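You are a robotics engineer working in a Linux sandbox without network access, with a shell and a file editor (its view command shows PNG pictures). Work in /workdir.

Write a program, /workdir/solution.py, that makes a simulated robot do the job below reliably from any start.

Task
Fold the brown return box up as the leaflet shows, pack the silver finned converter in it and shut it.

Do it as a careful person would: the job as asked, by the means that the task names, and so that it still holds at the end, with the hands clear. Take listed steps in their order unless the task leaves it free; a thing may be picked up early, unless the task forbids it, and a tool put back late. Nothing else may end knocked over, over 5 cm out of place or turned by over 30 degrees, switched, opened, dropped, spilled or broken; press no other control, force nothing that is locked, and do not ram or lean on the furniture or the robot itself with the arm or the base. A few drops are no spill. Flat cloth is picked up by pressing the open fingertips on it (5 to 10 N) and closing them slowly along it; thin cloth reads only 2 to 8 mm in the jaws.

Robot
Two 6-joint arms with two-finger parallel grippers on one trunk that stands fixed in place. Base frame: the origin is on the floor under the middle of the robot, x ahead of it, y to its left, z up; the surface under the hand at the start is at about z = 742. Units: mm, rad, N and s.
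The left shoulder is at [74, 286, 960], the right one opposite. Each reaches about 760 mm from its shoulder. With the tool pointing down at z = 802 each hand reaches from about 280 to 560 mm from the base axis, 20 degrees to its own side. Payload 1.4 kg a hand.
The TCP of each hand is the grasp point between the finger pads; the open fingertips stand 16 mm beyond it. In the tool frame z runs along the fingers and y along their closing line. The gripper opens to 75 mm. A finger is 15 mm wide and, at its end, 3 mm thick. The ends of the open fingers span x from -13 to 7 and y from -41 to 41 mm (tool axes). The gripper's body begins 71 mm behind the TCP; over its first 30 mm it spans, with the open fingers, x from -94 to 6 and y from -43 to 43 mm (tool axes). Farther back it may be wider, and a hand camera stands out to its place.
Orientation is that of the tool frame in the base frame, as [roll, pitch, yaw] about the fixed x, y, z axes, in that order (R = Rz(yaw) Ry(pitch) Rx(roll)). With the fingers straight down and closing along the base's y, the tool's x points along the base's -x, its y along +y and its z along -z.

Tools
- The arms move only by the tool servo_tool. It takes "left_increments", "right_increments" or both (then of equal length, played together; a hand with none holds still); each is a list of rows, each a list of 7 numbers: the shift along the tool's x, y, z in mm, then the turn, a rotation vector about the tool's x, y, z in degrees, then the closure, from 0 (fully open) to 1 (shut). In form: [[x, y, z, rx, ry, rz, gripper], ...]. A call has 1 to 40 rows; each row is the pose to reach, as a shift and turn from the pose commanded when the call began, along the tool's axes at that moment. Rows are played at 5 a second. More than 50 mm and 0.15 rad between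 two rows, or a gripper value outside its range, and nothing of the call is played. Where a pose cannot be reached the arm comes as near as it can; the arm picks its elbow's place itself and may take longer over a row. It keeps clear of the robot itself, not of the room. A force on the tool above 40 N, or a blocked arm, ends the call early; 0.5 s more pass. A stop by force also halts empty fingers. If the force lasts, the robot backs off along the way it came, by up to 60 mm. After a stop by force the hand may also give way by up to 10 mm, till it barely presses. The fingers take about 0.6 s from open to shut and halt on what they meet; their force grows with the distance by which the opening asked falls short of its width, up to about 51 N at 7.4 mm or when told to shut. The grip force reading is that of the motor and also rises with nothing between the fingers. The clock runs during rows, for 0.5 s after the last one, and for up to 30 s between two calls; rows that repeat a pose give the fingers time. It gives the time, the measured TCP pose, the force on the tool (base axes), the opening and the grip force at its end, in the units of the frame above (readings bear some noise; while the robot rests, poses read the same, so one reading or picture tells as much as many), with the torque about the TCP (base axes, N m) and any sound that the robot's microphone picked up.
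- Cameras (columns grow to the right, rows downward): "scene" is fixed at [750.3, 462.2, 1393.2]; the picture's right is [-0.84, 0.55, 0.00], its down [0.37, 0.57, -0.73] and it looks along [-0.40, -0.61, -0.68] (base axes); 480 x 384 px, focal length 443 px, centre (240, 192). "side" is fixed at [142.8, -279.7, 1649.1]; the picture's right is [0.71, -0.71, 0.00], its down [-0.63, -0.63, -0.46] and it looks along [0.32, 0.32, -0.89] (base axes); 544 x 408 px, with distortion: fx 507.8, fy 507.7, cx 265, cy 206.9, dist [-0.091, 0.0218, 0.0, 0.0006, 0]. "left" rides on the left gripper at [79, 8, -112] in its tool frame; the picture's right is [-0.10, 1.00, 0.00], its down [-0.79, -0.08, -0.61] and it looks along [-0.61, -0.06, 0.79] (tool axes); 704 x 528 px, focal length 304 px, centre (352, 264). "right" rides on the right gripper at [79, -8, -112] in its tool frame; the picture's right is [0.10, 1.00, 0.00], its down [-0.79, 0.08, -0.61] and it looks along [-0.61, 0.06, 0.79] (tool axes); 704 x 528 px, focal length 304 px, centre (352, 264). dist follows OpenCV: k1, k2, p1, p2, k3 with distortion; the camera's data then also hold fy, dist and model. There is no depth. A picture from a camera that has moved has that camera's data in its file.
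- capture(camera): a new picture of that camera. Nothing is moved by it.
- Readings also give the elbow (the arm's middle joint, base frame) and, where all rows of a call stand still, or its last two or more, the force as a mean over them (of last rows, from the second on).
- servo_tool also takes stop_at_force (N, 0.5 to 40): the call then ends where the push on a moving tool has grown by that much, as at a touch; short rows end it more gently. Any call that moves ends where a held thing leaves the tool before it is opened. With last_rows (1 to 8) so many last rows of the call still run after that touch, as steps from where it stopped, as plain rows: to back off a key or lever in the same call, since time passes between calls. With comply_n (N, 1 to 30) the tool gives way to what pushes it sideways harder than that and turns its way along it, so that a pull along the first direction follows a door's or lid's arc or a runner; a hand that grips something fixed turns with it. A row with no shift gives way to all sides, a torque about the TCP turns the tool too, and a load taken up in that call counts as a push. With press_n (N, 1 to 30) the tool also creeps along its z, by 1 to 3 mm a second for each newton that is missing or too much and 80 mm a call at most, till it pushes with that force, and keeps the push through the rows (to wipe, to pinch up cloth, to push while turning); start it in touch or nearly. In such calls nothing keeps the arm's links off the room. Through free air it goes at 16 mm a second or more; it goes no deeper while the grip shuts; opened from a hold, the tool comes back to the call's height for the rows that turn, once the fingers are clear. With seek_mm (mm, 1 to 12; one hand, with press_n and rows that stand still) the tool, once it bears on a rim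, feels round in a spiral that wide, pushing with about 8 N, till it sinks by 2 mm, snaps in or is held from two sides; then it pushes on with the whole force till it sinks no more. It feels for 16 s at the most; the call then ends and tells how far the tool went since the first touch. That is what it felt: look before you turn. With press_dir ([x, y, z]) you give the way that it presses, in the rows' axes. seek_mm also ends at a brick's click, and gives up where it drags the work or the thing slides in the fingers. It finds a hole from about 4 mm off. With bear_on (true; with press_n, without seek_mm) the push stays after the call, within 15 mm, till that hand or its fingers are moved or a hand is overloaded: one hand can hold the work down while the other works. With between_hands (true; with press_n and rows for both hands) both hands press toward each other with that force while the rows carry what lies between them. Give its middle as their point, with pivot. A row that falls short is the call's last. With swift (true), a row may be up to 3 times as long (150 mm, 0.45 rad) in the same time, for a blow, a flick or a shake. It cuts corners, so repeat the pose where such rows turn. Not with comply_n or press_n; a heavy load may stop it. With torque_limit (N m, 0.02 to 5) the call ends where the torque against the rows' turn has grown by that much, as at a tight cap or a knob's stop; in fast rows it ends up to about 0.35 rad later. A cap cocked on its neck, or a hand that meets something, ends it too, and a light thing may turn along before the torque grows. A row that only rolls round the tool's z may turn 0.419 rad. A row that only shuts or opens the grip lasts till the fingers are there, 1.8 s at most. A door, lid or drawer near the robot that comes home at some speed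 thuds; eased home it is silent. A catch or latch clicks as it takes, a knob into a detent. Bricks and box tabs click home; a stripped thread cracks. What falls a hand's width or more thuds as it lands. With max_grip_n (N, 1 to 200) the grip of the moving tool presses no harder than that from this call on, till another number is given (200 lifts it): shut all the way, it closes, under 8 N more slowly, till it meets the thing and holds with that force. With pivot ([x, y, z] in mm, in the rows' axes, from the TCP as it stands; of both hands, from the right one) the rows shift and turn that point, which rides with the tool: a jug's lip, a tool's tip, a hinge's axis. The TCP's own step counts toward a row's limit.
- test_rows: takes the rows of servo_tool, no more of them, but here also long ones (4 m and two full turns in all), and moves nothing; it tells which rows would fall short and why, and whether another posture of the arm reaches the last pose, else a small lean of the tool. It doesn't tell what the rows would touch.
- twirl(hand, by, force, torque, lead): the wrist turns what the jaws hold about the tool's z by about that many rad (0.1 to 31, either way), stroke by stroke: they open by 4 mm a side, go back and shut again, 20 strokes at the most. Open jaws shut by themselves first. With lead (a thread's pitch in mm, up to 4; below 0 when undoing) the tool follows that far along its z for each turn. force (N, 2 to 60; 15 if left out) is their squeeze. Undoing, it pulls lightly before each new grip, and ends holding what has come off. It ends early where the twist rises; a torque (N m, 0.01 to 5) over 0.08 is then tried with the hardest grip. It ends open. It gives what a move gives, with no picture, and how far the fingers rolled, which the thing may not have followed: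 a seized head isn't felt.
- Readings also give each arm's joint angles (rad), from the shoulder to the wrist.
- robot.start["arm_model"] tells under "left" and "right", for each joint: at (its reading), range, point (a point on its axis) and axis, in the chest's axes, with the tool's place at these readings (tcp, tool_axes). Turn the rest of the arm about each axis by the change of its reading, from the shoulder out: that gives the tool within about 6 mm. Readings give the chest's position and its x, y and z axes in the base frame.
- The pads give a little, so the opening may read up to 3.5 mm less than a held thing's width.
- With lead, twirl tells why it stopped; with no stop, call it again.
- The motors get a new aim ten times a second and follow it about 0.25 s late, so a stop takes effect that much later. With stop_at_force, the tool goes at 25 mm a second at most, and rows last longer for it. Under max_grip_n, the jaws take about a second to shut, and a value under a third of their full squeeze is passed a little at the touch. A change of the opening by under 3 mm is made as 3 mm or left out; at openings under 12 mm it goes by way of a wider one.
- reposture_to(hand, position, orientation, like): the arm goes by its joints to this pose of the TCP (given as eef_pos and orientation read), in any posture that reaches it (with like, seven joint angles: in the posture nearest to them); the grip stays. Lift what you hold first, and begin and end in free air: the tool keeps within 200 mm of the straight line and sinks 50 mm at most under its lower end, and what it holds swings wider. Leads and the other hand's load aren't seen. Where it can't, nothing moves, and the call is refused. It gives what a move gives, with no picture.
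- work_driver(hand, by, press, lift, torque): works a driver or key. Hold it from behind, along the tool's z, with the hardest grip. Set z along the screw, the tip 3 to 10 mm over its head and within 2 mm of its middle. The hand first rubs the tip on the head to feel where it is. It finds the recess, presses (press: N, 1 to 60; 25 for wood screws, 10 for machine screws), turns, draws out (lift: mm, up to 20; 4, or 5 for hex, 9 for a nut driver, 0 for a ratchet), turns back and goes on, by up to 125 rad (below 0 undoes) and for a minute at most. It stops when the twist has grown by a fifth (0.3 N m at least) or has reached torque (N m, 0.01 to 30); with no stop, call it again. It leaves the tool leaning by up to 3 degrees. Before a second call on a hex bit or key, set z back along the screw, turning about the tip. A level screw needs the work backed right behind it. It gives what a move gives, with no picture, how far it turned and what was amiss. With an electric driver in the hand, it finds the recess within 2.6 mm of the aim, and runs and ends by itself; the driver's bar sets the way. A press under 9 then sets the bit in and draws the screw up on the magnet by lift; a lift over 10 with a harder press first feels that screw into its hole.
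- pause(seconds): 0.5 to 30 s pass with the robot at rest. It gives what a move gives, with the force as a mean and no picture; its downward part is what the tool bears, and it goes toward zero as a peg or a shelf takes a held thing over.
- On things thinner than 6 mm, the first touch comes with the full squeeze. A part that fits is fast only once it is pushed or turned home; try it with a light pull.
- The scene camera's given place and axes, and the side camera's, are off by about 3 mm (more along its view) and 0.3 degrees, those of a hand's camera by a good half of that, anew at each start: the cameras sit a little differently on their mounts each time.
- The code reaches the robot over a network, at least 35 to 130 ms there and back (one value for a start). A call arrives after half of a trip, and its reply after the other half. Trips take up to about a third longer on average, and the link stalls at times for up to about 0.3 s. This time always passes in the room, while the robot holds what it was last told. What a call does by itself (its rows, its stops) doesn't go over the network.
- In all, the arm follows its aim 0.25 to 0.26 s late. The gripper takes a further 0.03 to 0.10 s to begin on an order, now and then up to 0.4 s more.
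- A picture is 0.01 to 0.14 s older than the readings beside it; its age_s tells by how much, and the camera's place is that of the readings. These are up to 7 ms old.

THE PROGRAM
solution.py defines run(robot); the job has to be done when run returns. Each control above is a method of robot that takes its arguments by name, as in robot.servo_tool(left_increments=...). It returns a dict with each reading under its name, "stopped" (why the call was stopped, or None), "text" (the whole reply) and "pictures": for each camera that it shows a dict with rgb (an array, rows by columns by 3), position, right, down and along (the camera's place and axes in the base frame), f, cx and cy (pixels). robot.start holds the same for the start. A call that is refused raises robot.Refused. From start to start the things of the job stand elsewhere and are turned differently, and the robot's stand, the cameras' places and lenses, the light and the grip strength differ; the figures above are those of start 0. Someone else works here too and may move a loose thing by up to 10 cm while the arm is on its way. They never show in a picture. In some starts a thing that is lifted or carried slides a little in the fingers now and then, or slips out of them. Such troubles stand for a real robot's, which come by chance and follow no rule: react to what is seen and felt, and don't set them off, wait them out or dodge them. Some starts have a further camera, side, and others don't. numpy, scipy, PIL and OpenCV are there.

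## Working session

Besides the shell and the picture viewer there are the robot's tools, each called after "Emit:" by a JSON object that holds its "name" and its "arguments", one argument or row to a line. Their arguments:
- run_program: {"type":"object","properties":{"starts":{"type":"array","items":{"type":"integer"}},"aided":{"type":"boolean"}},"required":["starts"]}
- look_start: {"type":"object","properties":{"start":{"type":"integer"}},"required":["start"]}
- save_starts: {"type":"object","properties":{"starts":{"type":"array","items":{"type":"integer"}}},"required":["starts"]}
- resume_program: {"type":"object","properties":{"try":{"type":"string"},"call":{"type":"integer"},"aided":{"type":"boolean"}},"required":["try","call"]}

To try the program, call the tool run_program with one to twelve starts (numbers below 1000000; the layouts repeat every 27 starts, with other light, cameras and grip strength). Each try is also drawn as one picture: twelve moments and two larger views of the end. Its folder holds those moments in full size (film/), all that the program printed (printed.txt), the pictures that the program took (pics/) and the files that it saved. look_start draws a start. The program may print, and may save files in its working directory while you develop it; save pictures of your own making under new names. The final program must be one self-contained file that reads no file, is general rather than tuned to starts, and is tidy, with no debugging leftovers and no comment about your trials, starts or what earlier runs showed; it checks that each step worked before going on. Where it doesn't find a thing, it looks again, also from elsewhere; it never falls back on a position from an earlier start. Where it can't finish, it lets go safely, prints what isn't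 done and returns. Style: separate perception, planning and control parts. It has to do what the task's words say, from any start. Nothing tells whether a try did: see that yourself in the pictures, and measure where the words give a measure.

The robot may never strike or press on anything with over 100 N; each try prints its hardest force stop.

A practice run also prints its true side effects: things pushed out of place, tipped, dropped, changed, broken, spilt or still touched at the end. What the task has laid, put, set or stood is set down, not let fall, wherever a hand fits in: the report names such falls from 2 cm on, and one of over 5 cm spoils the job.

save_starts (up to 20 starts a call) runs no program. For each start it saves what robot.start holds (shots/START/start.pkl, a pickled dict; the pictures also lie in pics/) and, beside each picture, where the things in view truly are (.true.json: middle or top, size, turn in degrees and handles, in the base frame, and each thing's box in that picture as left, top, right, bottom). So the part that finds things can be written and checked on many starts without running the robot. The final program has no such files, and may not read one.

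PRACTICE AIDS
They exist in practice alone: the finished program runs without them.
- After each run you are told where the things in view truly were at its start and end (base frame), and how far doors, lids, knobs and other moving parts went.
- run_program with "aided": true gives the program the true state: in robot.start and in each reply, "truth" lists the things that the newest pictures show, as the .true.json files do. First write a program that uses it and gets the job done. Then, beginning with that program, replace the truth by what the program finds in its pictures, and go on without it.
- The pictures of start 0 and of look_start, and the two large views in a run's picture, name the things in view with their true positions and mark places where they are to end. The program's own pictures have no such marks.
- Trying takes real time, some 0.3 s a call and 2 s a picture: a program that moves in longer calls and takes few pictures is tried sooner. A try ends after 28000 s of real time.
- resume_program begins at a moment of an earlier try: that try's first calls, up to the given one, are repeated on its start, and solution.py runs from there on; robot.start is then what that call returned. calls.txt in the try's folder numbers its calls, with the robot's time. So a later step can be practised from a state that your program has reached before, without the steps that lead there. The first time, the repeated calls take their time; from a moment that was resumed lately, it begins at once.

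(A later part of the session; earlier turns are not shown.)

Emit:
{"name": "run_program", "arguments": {
  "starts": [111,112,119,123,124,125,122,127],
  "aided": true
}}

```text
start 111: the program ran to its end; ended at 1198 s after 530 calls; force stops 0; side effects: none; picture: runs/074_start111/film.png
truly, at the start (base frame, mm): brown return box middle [421.0, 76.0, 741.0], turned -100.0 degrees; silver finned converter middle [432.0, -93.0, 752.0], turned -166.0 degrees; brown return box inside top [423.0, 76.0, 743.0], turned -100.0 degrees; brown return box inner wall middle [310.0, 96.0, 741.0], turned to 0.0 degrees (shut 90.0, open 0.0); brown return box wall top middle [332.0, 92.0, 741.0], turned to -0.0 degrees (shut 90.0, open 0.0); brown return box front wall middle [354.0, 88.0, 741.0], turned to -0.0 degrees (shut 90.0, open 0.0); brown return box left front ear middle [370.0, 187.0, 741.0], turned to -0.0 degrees (shut 90.0, open 0.0); grey finger guard middle [280.0, -435.0, 746.0], turned -92.0 degrees; brown return box left side middle [438.0, 176.0, 741.0], turned to 0.0 degrees (shut 90.0, open 0.0); brown return box right front ear middle [336.0, -11.0, 741.0], turned to -0.0 degrees (shut 90.0, open 0.0); blue charger middle [405.0, -385.0, 795.0], turned -90.0 degrees; white dust filter middle [280.0, -335.0, 747.0], turned -87.0 degrees; brown return box right side middle [404.0, -23.0, 741.0], turned to 0.0 degrees (shut 90.0, open 0.0); brown return box back wall middle [489.0, 65.0, 741.0], turned to 0.0 degrees (shut 90.0, open 0.0); new fan middle [395.0, -559.0, 754.0], turned -86.0 degrees; brown return box left back ear middle [505.0, 164.0, 741.0], turned to 0.0 degrees (shut 90.0, open 0.0)
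truly, at the end (base frame, mm): brown return box middle [370.0, 49.0, 741.0], turned -12.0 degrees; silver finned converter middle [352.0, 49.0, 755.0], turned 168.0 degrees; brown return box inside top [371.0, 50.0, 743.0], turned -12.0 degrees; brown return box wall top middle [361.0, 4.0, 779.0], turned to 93.3 degrees (shut 90.0, open 0.0); brown return box front wall middle [360.0, 0.0, 761.0], turned to 89.2 degrees (shut 90.0, open 0.0); brown return box lid flap middle [363.0, 12.0, 768.0], turned to 87.2 degrees (shut 90.0, open 0.0); brown return box inner wall middle [362.0, 7.0, 760.0], turned to 85.6 degrees (shut 90.0, open 0.0); brown return box left back ear middle [321.0, 106.0, 760.0], turned to 89.2 degrees (shut 90.0, open 0.0); brown return box left front ear middle [304.0, 16.0, 760.0], turned to 89.5 degrees (shut 90.0, open 0.0); brown return box right front ear middle [418.0, -8.0, 760.0], turned to 89.5 degrees (shut 90.0, open 0.0); burnt fan middle [279.0, -229.0, 754.0], turned -96.0 degrees; tray middle [410.0, -210.0, 754.0], turned -90.0 degrees; brown return box back wall middle [380.0, 98.0, 761.0], turned to 86.5 degrees (shut 90.0, open 0.0); brown return box lid middle [372.0, 56.0, 781.0], turned to 91.6 degrees (shut 90.0, open 0.0); brown return box left lid wing middle [297.0, 69.0, 768.0], turned to 94.2 degrees (shut 90.0, open 0.0); brown return box left side middle [290.0, 65.0, 761.0], turned to 89.8 degrees (shut 90.0, open 0.0)
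truly, parts that move: brown return box inner wall turns from 90 (shut) to 0 (open) degrees: 0 at the start, 0 to 110.2 on the way, 85.6 at the end; brown return box wall top turns from 90 (shut) to 0 (open) degrees: -0 at the start, -0 to 98.3 on the way, 93.3 at the end; brown return box front wall turns from 90 (shut) to 0 (open) degrees: -0 at the start, -0 to 93.5 on the way, 89.2 at the end; brown return box left front ear turns from 90 (shut) to 0 (open) degrees: -0 at the start, -2.7 to 159.5 on the way, 89.5 at the end; brown return box left side turns from 90 (shut) to 0 (open) degrees: 0 at the start, 0 to 135.7 on the way, 89.8 at the end; brown return box right front ear turns from 90 (shut) to 0 (open) degrees: -0 at the start, -2.6 to 159.3 on the way, 89.5 at the end; brown return box right side turns from 90 (shut) to 0 (open) degrees: 0 at the start, 0 to 135.6 on the way, 89.5 at the end; brown return box back wall turns from 90 (shut) to 0 (open) degrees: 0 at the start, -8.6 to 90.9 on the way, 86.5 at the end
== 27 shut the lid: ok, attempts 1, call 530, t 1198

start 112: the program ran to its end; ended at 1138 s after 531 calls; force stops 0; side effects: none; picture: runs/074_start112/film.png
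truly, at the start (base frame, mm): brown return box middle [384.0, 168.0, 741.0], turned -67.0 degrees; silver finned converter middle [461.0, -17.0, 752.0], turned 141.0 degrees; brown return box inside top [385.0, 169.0, 743.0], turned -67.0 degrees; blue charger middle [354.0, -335.0, 795.0], turned -90.0 degrees; grey finger guard middle [229.0, -385.0, 746.0], turned -92.0 degrees; new fan middle [345.0, -510.0, 754.0], turned -86.0 degrees; white dust filter middle [229.0, -285.0, 747.0], turned -87.0 degrees; brown return box left front ear middle [281.0, 234.0, 741.0], turned to -0.0 degrees (shut 90.0, open 0.0); brown return box left side middle [345.0, 261.0, 741.0], turned to 0.0 degrees (shut 90.0, open 0.0); brown return box left back ear middle [408.0, 287.0, 741.0], turned to 0.0 degrees (shut 90.0, open 0.0); brown return box front wall middle [321.0, 142.0, 741.0], turned to -0.0 degrees (shut 90.0, open 0.0); brown return box wall top middle [300.0, 133.0, 741.0], turned to -0.0 degrees (shut 90.0, open 0.0); brown return box inner wall middle [280.0, 125.0, 741.0], turned to 0.0 degrees (shut 90.0, open 0.0); brown return box back wall middle [447.0, 194.0, 741.0], turned to 0.0 degrees (shut 90.0, open 0.0); brown return box left lid wing middle [472.0, 303.0, 741.0], turned to 0.0 degrees (shut 90.0, open 0.0); burnt fan middle [229.0, -180.0, 754.0], turned -96.0 degrees
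truly, at the end (base frame, mm): brown return box middle [367.0, 69.0, 741.0], turned -10.0 degrees; silver finned converter middle [353.0, 69.0, 755.0], turned 170.0 degrees; brown return box inside top [367.0, 71.0, 743.0], turned -10.0 degrees; tray middle [360.0, -160.0, 754.0], turned -90.0 degrees; brown return box wall top middle [359.0, 23.0, 779.0], turned to 93.4 degrees (shut 90.0, open 0.0); brown return box front wall middle [358.0, 20.0, 761.0], turned to 89.2 degrees (shut 90.0, open 0.0); brown return box left back ear middle [315.0, 124.0, 760.0], turned to 89.2 degrees (shut 90.0, open 0.0); brown return box lid flap middle [360.0, 32.0, 764.0], turned to 85.6 degrees (shut 90.0, open 0.0); brown return box inner wall middle [360.0, 27.0, 760.0], turned to 85.6 degrees (shut 90.0, open 0.0); brown return box back wall middle [375.0, 118.0, 761.0], turned to 86.7 degrees (shut 90.0, open 0.0); brown return box left front ear middle [302.0, 33.0, 760.0], turned to 89.5 degrees (shut 90.0, open 0.0); brown return box right front ear middle [416.0, 14.0, 760.0], turned to 89.5 degrees (shut 90.0, open 0.0); burnt fan middle [229.0, -180.0, 754.0], turned -96.0 degrees; brown return box lid middle [368.0, 76.0, 779.0], turned to 93.5 degrees (shut 90.0, open 0.0); brown return box left lid wing middle [292.0, 87.0, 766.0], turned to 93.1 degrees (shut 90.0, open 0.0); brown return box left side middle [286.0, 83.0, 761.0], turned to 89.5 degrees (shut 90.0, open 0.0)
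truly, parts that move: brown return box left front ear turns from 90 (shut) to 0 (open) degrees: -0 at the start, -3.2 to 158.6 on the way, 89.5 at the end; brown return box left side turns from 90 (shut) to 0 (open) degrees: 0 at the start, 0 to 136 on the way, 89.5 at the end; brown return box left back ear turns from 90 (shut) to 0 (open) degrees: 0 at the start, -101 to 172.1 on the way, 89.2 at the end; brown return box front wall turns from 90 (shut) to 0 (open) degrees: -0 at the start, -0 to 93.6 on the way, 89.2 at the end; brown return box wall top turns from 90 (shut) to 0 (open) degrees: -0 at the start, -0 to 98.1 on the way, 93.4 at the end; brown return box inner wall turns from 90 (shut) to 0 (open) degrees: 0 at the start, 0 to 110.4 on the way, 85.6 at the end; brown return box back wall turns from 90 (shut) to 0 (open) degrees: 0 at the start, -8.5 to 90.8 on the way, 86.7 at the end; brown return box left lid wing turns from 90 (shut) to 0 (open) degrees: 0 at the start, 0 to 172 on the way, 93.1 at the end
== 27 shut the lid: ok, attempts 1, call 531, t 1138

start 119: the program ran to its end; ended at 1160 s after 516 calls; force stops 0; side effects: none; picture: runs/074_start119/film.png
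truly, at the start (base frame, mm): brown return box middle [426.0, 81.0, 741.0], turned -92.0 degrees; silver finned converter middle [500.0, -125.0, 752.0], turned 75.0 degrees; brown return box inside top [428.0, 81.0, 743.0], turned -92.0 degrees; brown return box left front ear middle [360.0, 183.0, 741.0], turned to -0.0 degrees (shut 90.0, open 0.0); grey finger guard middle [280.0, -485.0, 746.0], turned -92.0 degrees; brown return box inner wall middle [313.0, 84.0, 741.0], turned to 0.0 degrees (shut 90.0, open 0.0); brown return box wall top middle [335.0, 84.0, 741.0], turned to -0.0 degrees (shut 90.0, open 0.0); white dust filter middle [280.0, -385.0, 747.0], turned -87.0 degrees; blue charger middle [405.0, -435.0, 795.0], turned -90.0 degrees; brown return box front wall middle [358.0, 83.0, 741.0], turned to -0.0 degrees (shut 90.0, open 0.0); brown return box left side middle [429.0, 181.0, 741.0], turned to 0.0 degrees (shut 90.0, open 0.0); burnt fan middle [279.0, -279.0, 754.0], turned -96.0 degrees; brown return box right front ear middle [353.0, -17.0, 741.0], turned to -0.0 degrees (shut 90.0, open 0.0); new fan middle [395.0, -609.0, 754.0], turned -86.0 degrees; brown return box left back ear middle [497.0, 179.0, 741.0], turned to 0.0 degrees (shut 90.0, open 0.0); brown return box back wall middle [494.0, 78.0, 741.0], turned to 0.0 degrees (shut 90.0, open 0.0)
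truly, at the end (base frame, mm): brown return box middle [380.0, 45.0, 741.0], turned -4.0 degrees; silver finned converter middle [377.0, 41.0, 755.0], turned -4.0 degrees; brown return box inside top [380.0, 46.0, 743.0], turned -4.0 degrees; brown return box wall top middle [377.0, -1.0, 779.0], turned to 94.7 degrees (shut 90.0, open 0.0); brown return box front wall middle [377.0, -5.0, 761.0], turned to 89.2 degrees (shut 90.0, open 0.0); brown return box left front ear middle [319.0, 3.0, 760.0], turned to 89.5 degrees (shut 90.0, open 0.0); brown return box inner wall middle [377.0, 2.0, 760.0], turned to 84.2 degrees (shut 90.0, open 0.0); brown return box lid flap middle [377.0, 7.0, 764.0], turned to 85.3 degrees (shut 90.0, open 0.0); brown return box left back ear middle [324.0, 95.0, 760.0], turned to 89.2 degrees (shut 90.0, open 0.0); brown return box back wall middle [384.0, 95.0, 761.0], turned to 86.7 degrees (shut 90.0, open 0.0); brown return box right front ear middle [435.0, -6.0, 760.0], turned to 89.5 degrees (shut 90.0, open 0.0); brown return box lid middle [381.0, 52.0, 779.0], turned to 93.9 degrees (shut 90.0, open 0.0); brown return box left lid wing middle [305.0, 55.0, 766.0], turned to 93.8 degrees (shut 90.0, open 0.0); brown return box right back ear middle [443.0, 86.0, 760.0], turned to 89.2 degrees (shut 90.0, open 0.0); tray middle [410.0, -260.0, 754.0], turned -90.0 degrees; burnt fan middle [279.0, -279.0, 754.0], turned -96.0 degrees
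truly, parts that move: brown return box left front ear turns from 90 (shut) to 0 (open) degrees: -0 at the start, -2.3 to 158.6 on the way, 89.5 at the end; brown return box inner wall turns from 90 (shut) to 0 (open) degrees: 0 at the start, 0 to 109.1 on the way, 84.2 at the end; brown return box wall top turns from 90 (shut) to 0 (open) degrees: -0 at the start, -0 to 98.2 on the way, 94.7 at the end; brown return box front wall turns from 90 (shut) to 0 (open) degrees: -0 at the start, -0 to 93.1 on the way, 89.2 at the end; brown return box left side turns from 90 (shut) to 0 (open) degrees: 0 at the start, 0 to 135.5 on the way, 89.7 at the end; brown return box right front ear turns from 90 (shut) to 0 (open) degrees: -0 at the start, -2.1 to 159.8 on the way, 89.5 at the end; brown return box left back ear turns from 90 (shut) to 0 (open) degrees: 0 at the start, -105.4 to 172.1 on the way, 89.2 at the end; brown return box back wall turns from 90 (shut) to 0 (open) degrees: 0 at the start, -10.8 to 90.9 on the way, 86.7 at the end
== 27 shut the lid: ok, attempts 1, call 516, t 1159

start 123: the program ran to its end; ended at 1148 s after 522 calls; force stops 0; side effects: none; picture: runs/074_start123/film.png
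truly, at the start (base frame, mm): brown return box middle [405.0, 109.0, 741.0], turned -97.0 degrees; silver finned converter middle [401.0, -100.0, 752.0], turned 20.0 degrees; brown return box inside top [407.0, 109.0, 743.0], turned -97.0 degrees; grey finger guard middle [330.0, -435.0, 746.0], turned -92.0 degrees; white dust filter middle [330.0, -335.0, 747.0], turned -87.0 degrees; brown return box inner wall middle [293.0, 122.0, 741.0], turned to 0.0 degrees (shut 90.0, open 0.0); brown return box wall top middle [315.0, 120.0, 741.0], turned to -0.0 degrees (shut 90.0, open 0.0); brown return box front wall middle [337.0, 117.0, 741.0], turned to -0.0 degrees (shut 90.0, open 0.0); brown return box left front ear middle [348.0, 217.0, 741.0], turned to -0.0 degrees (shut 90.0, open 0.0); blue charger middle [455.0, -385.0, 795.0], turned -90.0 degrees; brown return box left side middle [417.0, 209.0, 741.0], turned to 0.0 degrees (shut 90.0, open 0.0); brown return box right front ear middle [324.0, 17.0, 741.0], turned to -0.0 degrees (shut 90.0, open 0.0); new fan middle [445.0, -559.0, 754.0], turned -86.0 degrees; brown return box right side middle [393.0, 9.0, 741.0], turned to 0.0 degrees (shut 90.0, open 0.0); burnt fan middle [329.0, -229.0, 754.0], turned -96.0 degrees; brown return box back wall middle [473.0, 101.0, 741.0], turned to 0.0 degrees (shut 90.0, open 0.0)
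truly, at the end (base frame, mm): brown return box middle [374.0, 38.0, 741.0], turned -5.0 degrees; silver finned converter middle [374.0, 37.0, 755.0], turned -5.0 degrees; brown return box inside top [374.0, 40.0, 743.0], turned -5.0 degrees; brown return box wall top middle [370.0, -8.0, 779.0], turned to 93.9 degrees (shut 90.0, open 0.0); burnt fan middle [329.0, -229.0, 754.0], turned -96.0 degrees; brown return box front wall middle [370.0, -11.0, 761.0], turned to 89.2 degrees (shut 90.0, open 0.0); brown return box lid flap middle [371.0, 1.0, 764.0], turned to 85.6 degrees (shut 90.0, open 0.0); brown return box inner wall middle [370.0, -4.0, 760.0], turned to 85.1 degrees (shut 90.0, open 0.0); brown return box left front ear middle [312.0, -2.0, 760.0], turned to 89.5 degrees (shut 90.0, open 0.0); brown return box left back ear middle [319.0, 89.0, 760.0], turned to 89.3 degrees (shut 90.0, open 0.0); brown return box back wall middle [378.0, 88.0, 761.0], turned to 86.7 degrees (shut 90.0, open 0.0); brown return box right front ear middle [428.0, -12.0, 760.0], turned to 89.5 degrees (shut 90.0, open 0.0); brown return box lid middle [375.0, 45.0, 779.0], turned to 93.6 degrees (shut 90.0, open 0.0); tray middle [460.0, -210.0, 754.0], turned -90.0 degrees; brown return box right back ear middle [438.0, 79.0, 760.0], turned to 89.2 degrees (shut 90.0, open 0.0); brown return box left lid wing middle [299.0, 50.0, 766.0], turned to 94.4 degrees (shut 90.0, open 0.0)
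truly, parts that move: brown return box inner wall turns from 90 (shut) to 0 (open) degrees: 0 at the start, 0 to 110.6 on the way, 85.1 at the end; brown return box wall top turns from 90 (shut) to 0 (open) degrees: -0 at the start, -0 to 95.5 on the way, 93.9 at the end; brown return box front wall turns from 90 (shut) to 0 (open) degrees: -0 at the start, -0 to 93.2 on the way, 89.2 at the end; brown return box left front ear turns from 90 (shut) to 0 (open) degrees: -0 at the start, -1.8 to 158.8 on the way, 89.5 at the end; brown return box left side turns from 90 (shut) to 0 (open) degrees: 0 at the start, 0 to 135.2 on the way, 90.1 at the end; brown return box right front ear turns from 90 (shut) to 0 (open) degrees: -0 at the start, -2.2 to 159.4 on the way, 89.5 at the end; brown return box right side turns from 90 (shut) to 0 (open) degrees: 0 at the start, 0 to 135.4 on the way, 89.6 at the end; brown return box back wall turns from 90 (shut) to 0 (open) degrees: 0 at the start, -12 to 90.9 on the way, 86.7 at the end
== 27 shut the lid: ok, attempts 1, call 522, t 1148

start 124: the program ran to its end; ended at 1146 s after 532 calls; force stops 0; side effects: none; picture: runs/074_start124/film.png
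truly, at the start (base frame, mm): brown return box middle [394.0, 75.0, 741.0], turned -65.0 degrees; silver finned converter middle [452.0, -90.0, 752.0], turned -139.0 degrees; brown return box inside top [395.0, 75.0, 743.0], turned -65.0 degrees; burnt fan middle [279.0, -230.0, 754.0], turned -96.0 degrees; brown return box left front ear middle [289.0, 137.0, 741.0], turned to -0.0 degrees (shut 90.0, open 0.0); tray middle [410.0, -210.0, 754.0], turned -90.0 degrees; brown return box right front ear middle [373.0, -45.0, 741.0], turned to -0.0 degrees (shut 90.0, open 0.0); brown return box left side middle [351.0, 166.0, 741.0], turned to 0.0 degrees (shut 90.0, open 0.0); brown return box front wall middle [332.0, 46.0, 741.0], turned to -0.0 degrees (shut 90.0, open 0.0); brown return box wall top middle [311.0, 37.0, 741.0], turned to -0.0 degrees (shut 90.0, open 0.0); brown return box left back ear middle [413.0, 194.0, 741.0], turned to 0.0 degrees (shut 90.0, open 0.0); brown return box inner wall middle [292.0, 27.0, 741.0], turned to 0.0 degrees (shut 90.0, open 0.0); brown return box right side middle [436.0, -17.0, 741.0], turned to 0.0 degrees (shut 90.0, open 0.0); white dust filter middle [279.0, -335.0, 747.0], turned -87.0 degrees; brown return box back wall middle [456.0, 103.0, 741.0], turned to 0.0 degrees (shut 90.0, open 0.0); brown return box left lid wing middle [477.0, 213.0, 741.0], turned to 0.0 degrees (shut 90.0, open 0.0)
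truly, at the end (base frame, mm): brown return box middle [381.0, 42.0, 741.0], turned -5.0 degrees; silver finned converter middle [359.0, 41.0, 755.0], turned 175.0 degrees; brown return box inside top [381.0, 44.0, 743.0], turned -5.0 degrees; brown return box wall top middle [377.0, -4.0, 779.0], turned to 94.9 degrees (shut 90.0, open 0.0); brown return box front wall middle [376.0, -7.0, 761.0], turned to 89.2 degrees (shut 90.0, open 0.0); tray middle [410.0, -210.0, 754.0], turned -90.0 degrees; brown return box left front ear middle [319.0, 1.0, 760.0], turned to 89.5 degrees (shut 90.0, open 0.0); brown return box inner wall middle [377.0, 0.0, 760.0], turned to 84.0 degrees (shut 90.0, open 0.0); brown return box left back ear middle [325.0, 93.0, 760.0], turned to 89.3 degrees (shut 90.0, open 0.0); brown return box lid flap middle [377.0, 4.0, 763.0], turned to 84.9 degrees (shut 90.0, open 0.0); burnt fan middle [279.0, -230.0, 754.0], turned -96.0 degrees; brown return box back wall middle [385.0, 92.0, 761.0], turned to 86.8 degrees (shut 90.0, open 0.0); brown return box right front ear middle [435.0, -9.0, 760.0], turned to 89.5 degrees (shut 90.0, open 0.0); brown return box lid middle [381.0, 49.0, 779.0], turned to 94.2 degrees (shut 90.0, open 0.0); brown return box left lid wing middle [305.0, 54.0, 765.0], turned to 93.6 degrees (shut 90.0, open 0.0); brown return box right back ear middle [444.0, 82.0, 760.0], turned to 89.2 degrees (shut 90.0, open 0.0)
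truly, parts that move: brown return box left front ear turns from 90 (shut) to 0 (open) degrees: -0 at the start, -2.4 to 159.6 on the way, 89.5 at the end; brown return box right front ear turns from 90 (shut) to 0 (open) degrees: -0 at the start, -1.4 to 159.7 on the way, 89.5 at the end; brown return box left side turns from 90 (shut) to 0 (open) degrees: 0 at the start, 0 to 135.5 on the way, 90.6 at the end; brown return box front wall turns from 90 (shut) to 0 (open) degrees: -0 at the start, -0 to 94.4 on the way, 89.2 at the end; brown return box wall top turns from 90 (shut) to 0 (open) degrees: -0 at the start, -0 to 98 on the way, 94.9 at the end; brown return box left back ear turns from 90 (shut) to 0 (open) degrees: 0 at the start, -95.1 to 172.1 on the way, 89.3 at the end; brown return box inner wall turns from 90 (shut) to 0 (open) degrees: 0 at the start, 0 to 109 on the way, 84 at the end; brown return box right side turns from 90 (shut) to 0 (open) degrees: 0 at the start, 0 to 135 on the way, 89.7 at the end
== 27 shut the lid: ok, attempts 1, call 532, t 1146

start 125: the program ran to its end; ended at 1285 s after 602 calls; force stops 1, the hardest at 40 N; side effects: none; picture: runs/074_start125/film.png
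truly, at the start (base frame, mm): brown return box middle [380.0, 137.0, 741.0], turned -61.0 degrees; silver finned converter middle [357.0, -46.0, 752.0], turned 24.0 degrees; brown return box inside top [382.0, 138.0, 743.0], turned -61.0 degrees; brown return box left side middle [331.0, 225.0, 741.0], turned to 0.0 degrees (shut 90.0, open 0.0); brown return box left back ear middle [390.0, 258.0, 741.0], turned to 0.0 degrees (shut 90.0, open 0.0); brown return box back wall middle [440.0, 171.0, 741.0], turned to 0.0 degrees (shut 90.0, open 0.0); brown return box left front ear middle [271.0, 191.0, 741.0], turned to -0.0 degrees (shut 90.0, open 0.0); brown return box right front ear middle [369.0, 16.0, 741.0], turned to -0.0 degrees (shut 90.0, open 0.0); brown return box inner wall middle [282.0, 82.0, 741.0], turned to 0.0 degrees (shut 90.0, open 0.0); brown return box left lid wing middle [452.0, 282.0, 741.0], turned to 0.0 degrees (shut 90.0, open 0.0); brown return box front wall middle [321.0, 104.0, 741.0], turned to -0.0 degrees (shut 90.0, open 0.0); brown return box wall top middle [301.0, 93.0, 741.0], turned to -0.0 degrees (shut 90.0, open 0.0); burnt fan middle [229.0, -180.0, 754.0], turned -96.0 degrees; brown return box lid middle [495.0, 202.0, 741.0], turned to 0.0 degrees (shut 90.0, open 0.0); tray middle [360.0, -160.0, 754.0], turned -90.0 degrees; brown return box right side middle [430.0, 50.0, 741.0], turned to 0.0 degrees (shut 90.0, open 0.0)
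truly, at the end (base frame, mm): brown return box middle [375.0, 76.0, 741.0], turned -10.0 degrees; silver finned converter middle [372.0, 75.0, 755.0], turned -10.0 degrees; brown return box inside top [376.0, 78.0, 743.0], turned -10.0 degrees; brown return box wall top middle [367.0, 31.0, 779.0], turned to 94.1 degrees (shut 90.0, open 0.0); tray middle [360.0, -160.0, 754.0], turned -90.0 degrees; brown return box front wall middle [367.0, 27.0, 761.0], turned to 89.2 degrees (shut 90.0, open 0.0); brown return box lid flap middle [369.0, 39.0, 765.0], turned to 86.1 degrees (shut 90.0, open 0.0); brown return box left back ear middle [325.0, 132.0, 760.0], turned to 89.3 degrees (shut 90.0, open 0.0); brown return box inner wall middle [368.0, 34.0, 760.0], turned to 84.8 degrees (shut 90.0, open 0.0); brown return box left front ear middle [310.0, 41.0, 760.0], turned to 89.5 degrees (shut 90.0, open 0.0); brown return box back wall middle [384.0, 125.0, 761.0], turned to 86.6 degrees (shut 90.0, open 0.0); burnt fan middle [229.0, -180.0, 754.0], turned -96.0 degrees; brown return box lid middle [376.0, 83.0, 780.0], turned to 92.9 degrees (shut 90.0, open 0.0); brown return box left lid wing middle [301.0, 94.0, 766.0], turned to 93.7 degrees (shut 90.0, open 0.0); brown return box left side middle [295.0, 90.0, 761.0], turned to 90.2 degrees (shut 90.0, open 0.0); brown return box right side middle [456.0, 62.0, 761.0], turned to 89.6 degrees (shut 90.0, open 0.0)
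truly, parts that move: brown return box left side turns from 90 (shut) to 0 (open) degrees: 0 at the start, 0 to 135.5 on the way, 90.2 at the end; brown return box left back ear turns from 90 (shut) to 0 (open) degrees: 0 at the start, -100.2 to 172.1 on the way, 89.3 at the end; brown return box back wall turns from 90 (shut) to 0 (open) degrees: 0 at the start, -4.8 to 90.9 on the way, 86.6 at the end; brown return box left front ear turns from 90 (shut) to 0 (open) degrees: -0 at the start, -2.3 to 159.5 on the way, 89.5 at the end; brown return box right front ear turns from 90 (shut) to 0 (open) degrees: -0 at the start, -4.1 to 159.4 on the way, 89.5 at the end; brown return box inner wall turns from 90 (shut) to 0 (open) degrees: 0 at the start, 0 to 109.3 on the way, 84.8 at the end; brown return box left lid wing turns from 90 (shut) to 0 (open) degrees: 0 at the start, 0 to 172 on the way, 93.7 at the end; brown return box front wall turns from 90 (shut) to 0 (open) degrees: -0 at the start, -0 to 93.7 on the way, 89.2 at the end
Trying to fold up the left side: stopped in row 12 (left hand): the force on the tool passed its limit at 40 N (the readings are from after the stop);
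Trying to fold up the right side: stopped in row 15 (right hand): the arm was blocked (hand on something outside); the commanded pose is now the measu
Trying to pack the converter: the fingers missed the converter.
== 27 shut the lid: ok, attempts 1, call 602, t 1284

start 122: the program ran to its end; ended at 357 s after 206 calls; force stops 0; side effects: none; picture: runs/074_start122/film.png
truly, at the start (base frame, mm): brown return box middle [395.0, 137.0, 741.0], turned -62.0 degrees; silver finned converter middle [234.0, -39.0, 752.0], turned -4.0 degrees; brown return box inside top [397.0, 137.0, 743.0], turned -62.0 degrees; brown return box left side middle [348.0, 226.0, 741.0], turned to 0.0 degrees (shut 90.0, open 0.0); brown return box left front ear middle [287.0, 193.0, 741.0], turned to -0.0 degrees (shut 90.0, open 0.0); brown return box left back ear middle [408.0, 257.0, 741.0], turned to 0.0 degrees (shut 90.0, open 0.0); brown return box right front ear middle [381.0, 16.0, 741.0], turned to -0.0 degrees (shut 90.0, open 0.0); brown return box inner wall middle [296.0, 84.0, 741.0], turned to 0.0 degrees (shut 90.0, open 0.0); burnt fan middle [229.0, -179.0, 754.0], turned -96.0 degrees; brown return box wall top middle [315.0, 94.0, 741.0], turned to -0.0 degrees (shut 90.0, open 0.0); tray middle [360.0, -160.0, 754.0], turned -90.0 degrees; brown return box front wall middle [335.0, 105.0, 741.0], turned to -0.0 degrees (shut 90.0, open 0.0); brown return box left lid wing middle [471.0, 279.0, 741.0], turned to 0.0 degrees (shut 90.0, open 0.0); brown return box back wall middle [456.0, 169.0, 741.0], turned to 0.0 degrees (shut 90.0, open 0.0); brown return box right side middle [442.0, 48.0, 741.0], turned to 0.0 degrees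 (shut 90.0, open 0.0); black test lead middle [344.0, 473.0, 744.0]
truly, at the end (base frame, mm): brown return box middle [395.0, 137.0, 741.0], turned -62.0 degrees; silver finned converter middle [215.0, 28.0, 752.0], turned -3.0 degrees; brown return box inside top [397.0, 137.0, 743.0], turned -62.0 degrees; brown return box right front ear middle [381.0, 16.0, 741.0], turned to -0.0 degrees (shut 90.0, open 0.0); brown return box left back ear middle [408.0, 257.0, 741.0], turned to 0.0 degrees (shut 90.0, open 0.0); brown return box left side middle [348.0, 226.0, 741.0], turned to 0.0 degrees (shut 90.0, open 0.0); tray middle [360.0, -160.0, 754.0], turned -90.0 degrees; brown return box right side middle [442.0, 48.0, 741.0], turned to 0.0 degrees (shut 90.0, open 0.0); brown return box left lid wing middle [471.0, 279.0, 741.0], turned to 0.0 degrees (shut 90.0, open 0.0); brown return box inner wall middle [296.0, 84.0, 741.0], turned to 0.0 degrees (shut 90.0, open 0.0); brown return box wall top middle [315.0, 94.0, 741.0], turned to -0.0 degrees (shut 90.0, open 0.0); brown return box front wall middle [335.0, 105.0, 741.0], turned to -0.0 degrees (shut 90.0, open 0.0); brown return box left front ear middle [287.0, 193.0, 741.0], turned to -0.0 degrees (shut 90.0, open 0.0); black test lead middle [344.0, 473.0, 744.0]; brown return box back wall middle [456.0, 169.0, 741.0], turned to 0.0 degrees (shut 90.0, open 0.0); burnt fan middle [229.0, -179.0, 754.0], turned -96.0 degrees
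truly, parts that move: brown return box left side turns from 90 (shut) to 0 (open) degrees: 0 at the start, 0 to 0 on the way, 0 at the end; brown return box left front ear turns from 90 (shut) to 0 (open) degrees: -0 at the start, -0 to -0 on the way, -0 at the end; brown return box left back ear turns from 90 (shut) to 0 (open) degrees: 0 at the start, 0 to 0 on the way, 0 at the end; brown return box right front ear turns from 90 (shut) to 0 (open) degrees: -0 at the start, -0 to -0 on the way, -0 at the end; brown return box inner wall turns from 90 (shut) to 0 (open) degrees: 0 at the start, 0 to 0 on the way, 0 at the end; brown return box wall top turns from 90 (shut) to 0 (open) degrees: -0 at the start, -0 to -0 on the way, -0 at the end; brown return box front wall turns from 90 (shut) to 0 (open) degrees: -0 at the start, -0 to -0 on the way, -0 at the end; brown return box left lid wing turns from 90 (shut) to 0 (open) degrees: 0 at the start, 0 to 0 on the way, 0 at the end
Trying to put the converter out of the way: the fingers missed the converter.
Trying to put the converter out of the way: the converter has moved.
Trying to put the converter out of the way: the converter has moved.
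Trying to put the converter out of the way: the converter has moved.
Trying to put the converter out of the way: the converter has moved.
Trying to put the converter out of the way: the converter has moved.
Trying to put the converter out of the way: the converter has moved.
== 1 put the converter out of the way: FAILED, attempts 6, call 206, t 356

start 127: the program ran to its end; ended at 1202 s after 544 calls; force stops 0; side effects: none; picture: runs/074_start127/film.png
truly, at the start (base frame, mm): brown return box middle [327.0, 123.0, 741.0], turned -84.0 degrees; silver finned converter middle [343.0, -81.0, 752.0], turned -8.0 degrees; brown return box inside top [328.0, 123.0, 743.0], turned -84.0 degrees; brown return box left side middle [317.0, 223.0, 741.0], turned to 0.0 degrees (shut 90.0, open 0.0); brown return box left back ear middle [384.0, 229.0, 741.0], turned to 0.0 degrees (shut 90.0, open 0.0); brown return box right front ear middle [267.0, 16.0, 741.0], turned to -0.0 degrees (shut 90.0, open 0.0); brown return box left front ear middle [248.0, 216.0, 741.0], turned to -0.0 degrees (shut 90.0, open 0.0); brown return box right side middle [336.0, 22.0, 741.0], turned to 0.0 degrees (shut 90.0, open 0.0); brown return box back wall middle [395.0, 129.0, 741.0], turned to 0.0 degrees (shut 90.0, open 0.0); brown return box left lid wing middle [451.0, 225.0, 741.0], turned to 0.0 degrees (shut 90.0, open 0.0); brown return box front wall middle [259.0, 116.0, 741.0], turned to -0.0 degrees (shut 90.0, open 0.0); brown return box wall top middle [236.0, 114.0, 741.0], turned to -0.0 degrees (shut 90.0, open 0.0); brown return box right back ear middle [404.0, 29.0, 741.0], turned to 0.0 degrees (shut 90.0, open 0.0); brown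 return box lid middle [457.0, 135.0, 741.0], turned to 0.0 degrees (shut 90.0, open 0.0); brown return box inner wall middle [215.0, 112.0, 741.0], turned to 0.0 degrees (shut 90.0, open 0.0); burnt fan middle [229.0, -230.0, 754.0], turned -96.0 degrees
truly, at the end (base frame, mm): brown return box middle [345.0, 50.0, 741.0], turned -4.0 degrees; silver finned converter middle [342.0, 46.0, 755.0], turned -4.0 degrees; brown return box inside top [345.0, 52.0, 743.0], turned -4.0 degrees; brown return box wall top middle [342.0, 4.0, 779.0], turned to 94.5 degrees (shut 90.0, open 0.0); brown return box front wall middle [342.0, 1.0, 761.0], turned to 89.2 degrees (shut 90.0, open 0.0); brown return box lid flap middle [343.0, 12.0, 767.0], turned to 86.7 degrees (shut 90.0, open 0.0); brown return box left front ear middle [284.0, 8.0, 760.0], turned to 89.5 degrees (shut 90.0, open 0.0); brown return box inner wall middle [342.0, 8.0, 760.0], turned to 84.4 degrees (shut 90.0, open 0.0); brown return box left back ear middle [289.0, 100.0, 760.0], turned to 89.2 degrees (shut 90.0, open 0.0); tray middle [360.0, -210.0, 754.0], turned -90.0 degrees; brown return box back wall middle [349.0, 100.0, 761.0], turned to 86.6 degrees (shut 90.0, open 0.0); brown return box right front ear middle [400.0, 0.0, 760.0], turned to 89.5 degrees (shut 90.0, open 0.0); burnt fan middle [229.0, -230.0, 754.0], turned -96.0 degrees; brown return box lid middle [346.0, 57.0, 780.0], turned to 92.2 degrees (shut 90.0, open 0.0); brown return box left lid wing middle [270.0, 60.0, 767.0], turned to 94.4 degrees (shut 90.0, open 0.0); brown return box right back ear middle [408.0, 91.0, 760.0], turned to 89.2 degrees (shut 90.0, open 0.0)
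truly, parts that move: brown return box left side turns from 90 (shut) to 0 (open) degrees: 0 at the start, 0 to 135.3 on the way, 90 at the end; brown return box left back ear turns from 90 (shut) to 0 (open) degrees: 0 at the start, -100.7 to 172.1 on the way, 89.2 at the end; brown return box right front ear turns from 90 (shut) to 0 (open) degrees: -0 at the start, -2.2 to 159.3 on the way, 89.5 at the end; brown return box left front ear turns from 90 (shut) to 0 (open) degrees: -0 at the start, -2 to 159.2 on the way, 89.5 at the end; brown return box right side turns from 90 (shut) to 0 (open) degrees: 0 at the start, -0.1 to 135.5 on the way, 89.6 at the end; brown return box back wall turns from 90 (shut) to 0 (open) degrees: 0 at the start, -9.5 to 90.9 on the way, 86.6 at the end; brown return box left lid wing turns from 90 (shut) to 0 (open) degrees: 0 at the start, 0 to 172 on the way, 94.4 at the end; brown return box front wall turns from 90 (shut) to 0 (open) degrees: -0 at the start, -0 to 93.3 on the way, 89.2 at the end
== 27 shut the lid: ok, attempts 1, call 544, t 1201
```

```bash
cd /workdir; cat runs/074_start122/log.txt | cut -c1-220 | head -70
```

```text
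   call 1 right joints allow a turn about the tool's z of: [1.396, -2.618]
   call 2 left joints allow a turn about the tool's z of: [2.269, -2.094]
   call 5 left joints allow a turn about the tool's z of: [1.745, -2.443]
   call 6 right joints allow a turn about the tool's z of: [1.396, -2.793]
   call 9 right joints allow a turn about the tool's z of: [1.571, -2.793]
   call 10 left joints allow a turn about the tool's z of: [0.349, -3.84]
   call 12 left joints allow a turn about the tool's z of: [0.698, -3.491]
   call 14 left joints allow a turn about the tool's z of: [0.873, -3.142]
   call 52 right joints allow a turn about the tool's z of: [3.84, -0.349]
   call 54 right joints allow a turn about the tool's z of: [1.222, -0.524]
  sightings 41 misses [3.0, 4.5, 5.3]
  strip [124.0, 594.0, -94.1, 340.9] {'left': [-0.5, -0.2, 0.5, 5.8, 0.1, 1.8, 1.5, 0.3, 15.1], 'right': [0.1, 0.3, 0.3, 4.2, -1.4, -2.7, -0.5, 0.5, 14.2]}
  look 1 (call 100) [370.7, 138.4, 28.2] misfit 0.02 err [-24.5, 1.4, 0.3]  
== 0 find the blank and calibrate the arms on it: ok, attempts 1, call 100, t 185
  converter 2 [208.1, -45.1, -4.0] score 2.49 true ([234.0, -39.0, 752.0], -4.0, 0)
  converter 3 [207.8, -32.6, -3.0] score 2.69 true ([234.0, -39.0, 752.0], -4.0, 0)
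Trying to put the converter out of the way: the fingers missed the converter.
  look 4 (call 122) [371.4, 137.2, 28.3] misfit 0.01 err [-23.8, 0.2, 0.5]  
  converter 5 [193.9, 20.2, -3.0] score 2.04 true ([215.0, 28.0, 752.0], -3.0, 0)
  converter 6 [188.6, 25.4, -2.0] score 2.72 true ([215.0, 28.0, 752.0], -3.0, 0)
Trying to put the converter out of the way: the converter has moved.
  look 7 (call 136) [370.8, 137.6, 28.3] misfit 0.01 err [-24.4, 0.6, 0.5]  
  converter 8 [193.3, 21.1, -2.0] score 2.05 true ([215.0, 28.0, 752.0], -3.0, 0)
  converter 9 [188.2, 27.9, -3.0] score 2.70 true ([215.0, 28.0, 752.0], -3.0, 0)
Trying to put the converter out of the way: the converter has moved.
  look 10 (call 150) [371.2, 137.6, 28.3] misfit 0.02 err [-24.0, 0.6, 0.5]  
  converter 11 [193.7, 21.2, -3.0] score 2.24 true ([215.0, 28.0, 752.0], -3.0, 0)
  converter 12 [188.9, 33.9, -3.0] score 2.71 true ([215.0, 28.0, 752.0], -3.0, 0)
Trying to put the converter out of the way: the converter has moved.
  look 13 (call 164) [370.9, 137.9, 28.3] misfit 0.01 err [-24.3, 0.9, 0.5]  
  converter 14 [191.8, 20.7, -2.0] score 2.17 true ([215.0, 28.0, 752.0], -3.0, 0)
  converter 15 [188.1, 27.4, -2.0] score 2.84 true ([215.0, 28.0, 752.0], -3.0, 0)
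Trying to put the converter out of the way: the converter has moved.
  look 16 (call 178) [371.2, 137.9, 28.3] misfit 0.02 err [-24.0, 0.9, 0.5]  
  converter 17 [193.6, 20.6, -3.0] score 2.22 true ([215.0, 28.0, 752.0], -3.0, 0)
  converter 18 [188.3, 27.3, -2.0] score 2.82 true ([215.0, 28.0, 752.0], -3.0, 0)
Trying to put the converter out of the way: the converter has moved.
  look 19 (call 192) [371.2, 137.5, 28.5] misfit 0.01 err [-24.0, 0.5, 0.6]  
  converter 20 [193.2, 21.2, -4.0] score 2.15 true ([215.0, 28.0, 752.0], -3.0, 0)
  converter 21 [189.7, 33.8, -2.0] score 2.73 true ([215.0, 28.0, 752.0], -3.0, 0)
Trying to put the converter out of the way: the converter has moved.
  look 22 (call 206) [370.8, 137.6, 28.3] misfit 0.02 err [-24.4, 0.6, 0.5]  
== 1 put the converter out of the way: FAILED, attempts 6, call 206, t 356
```

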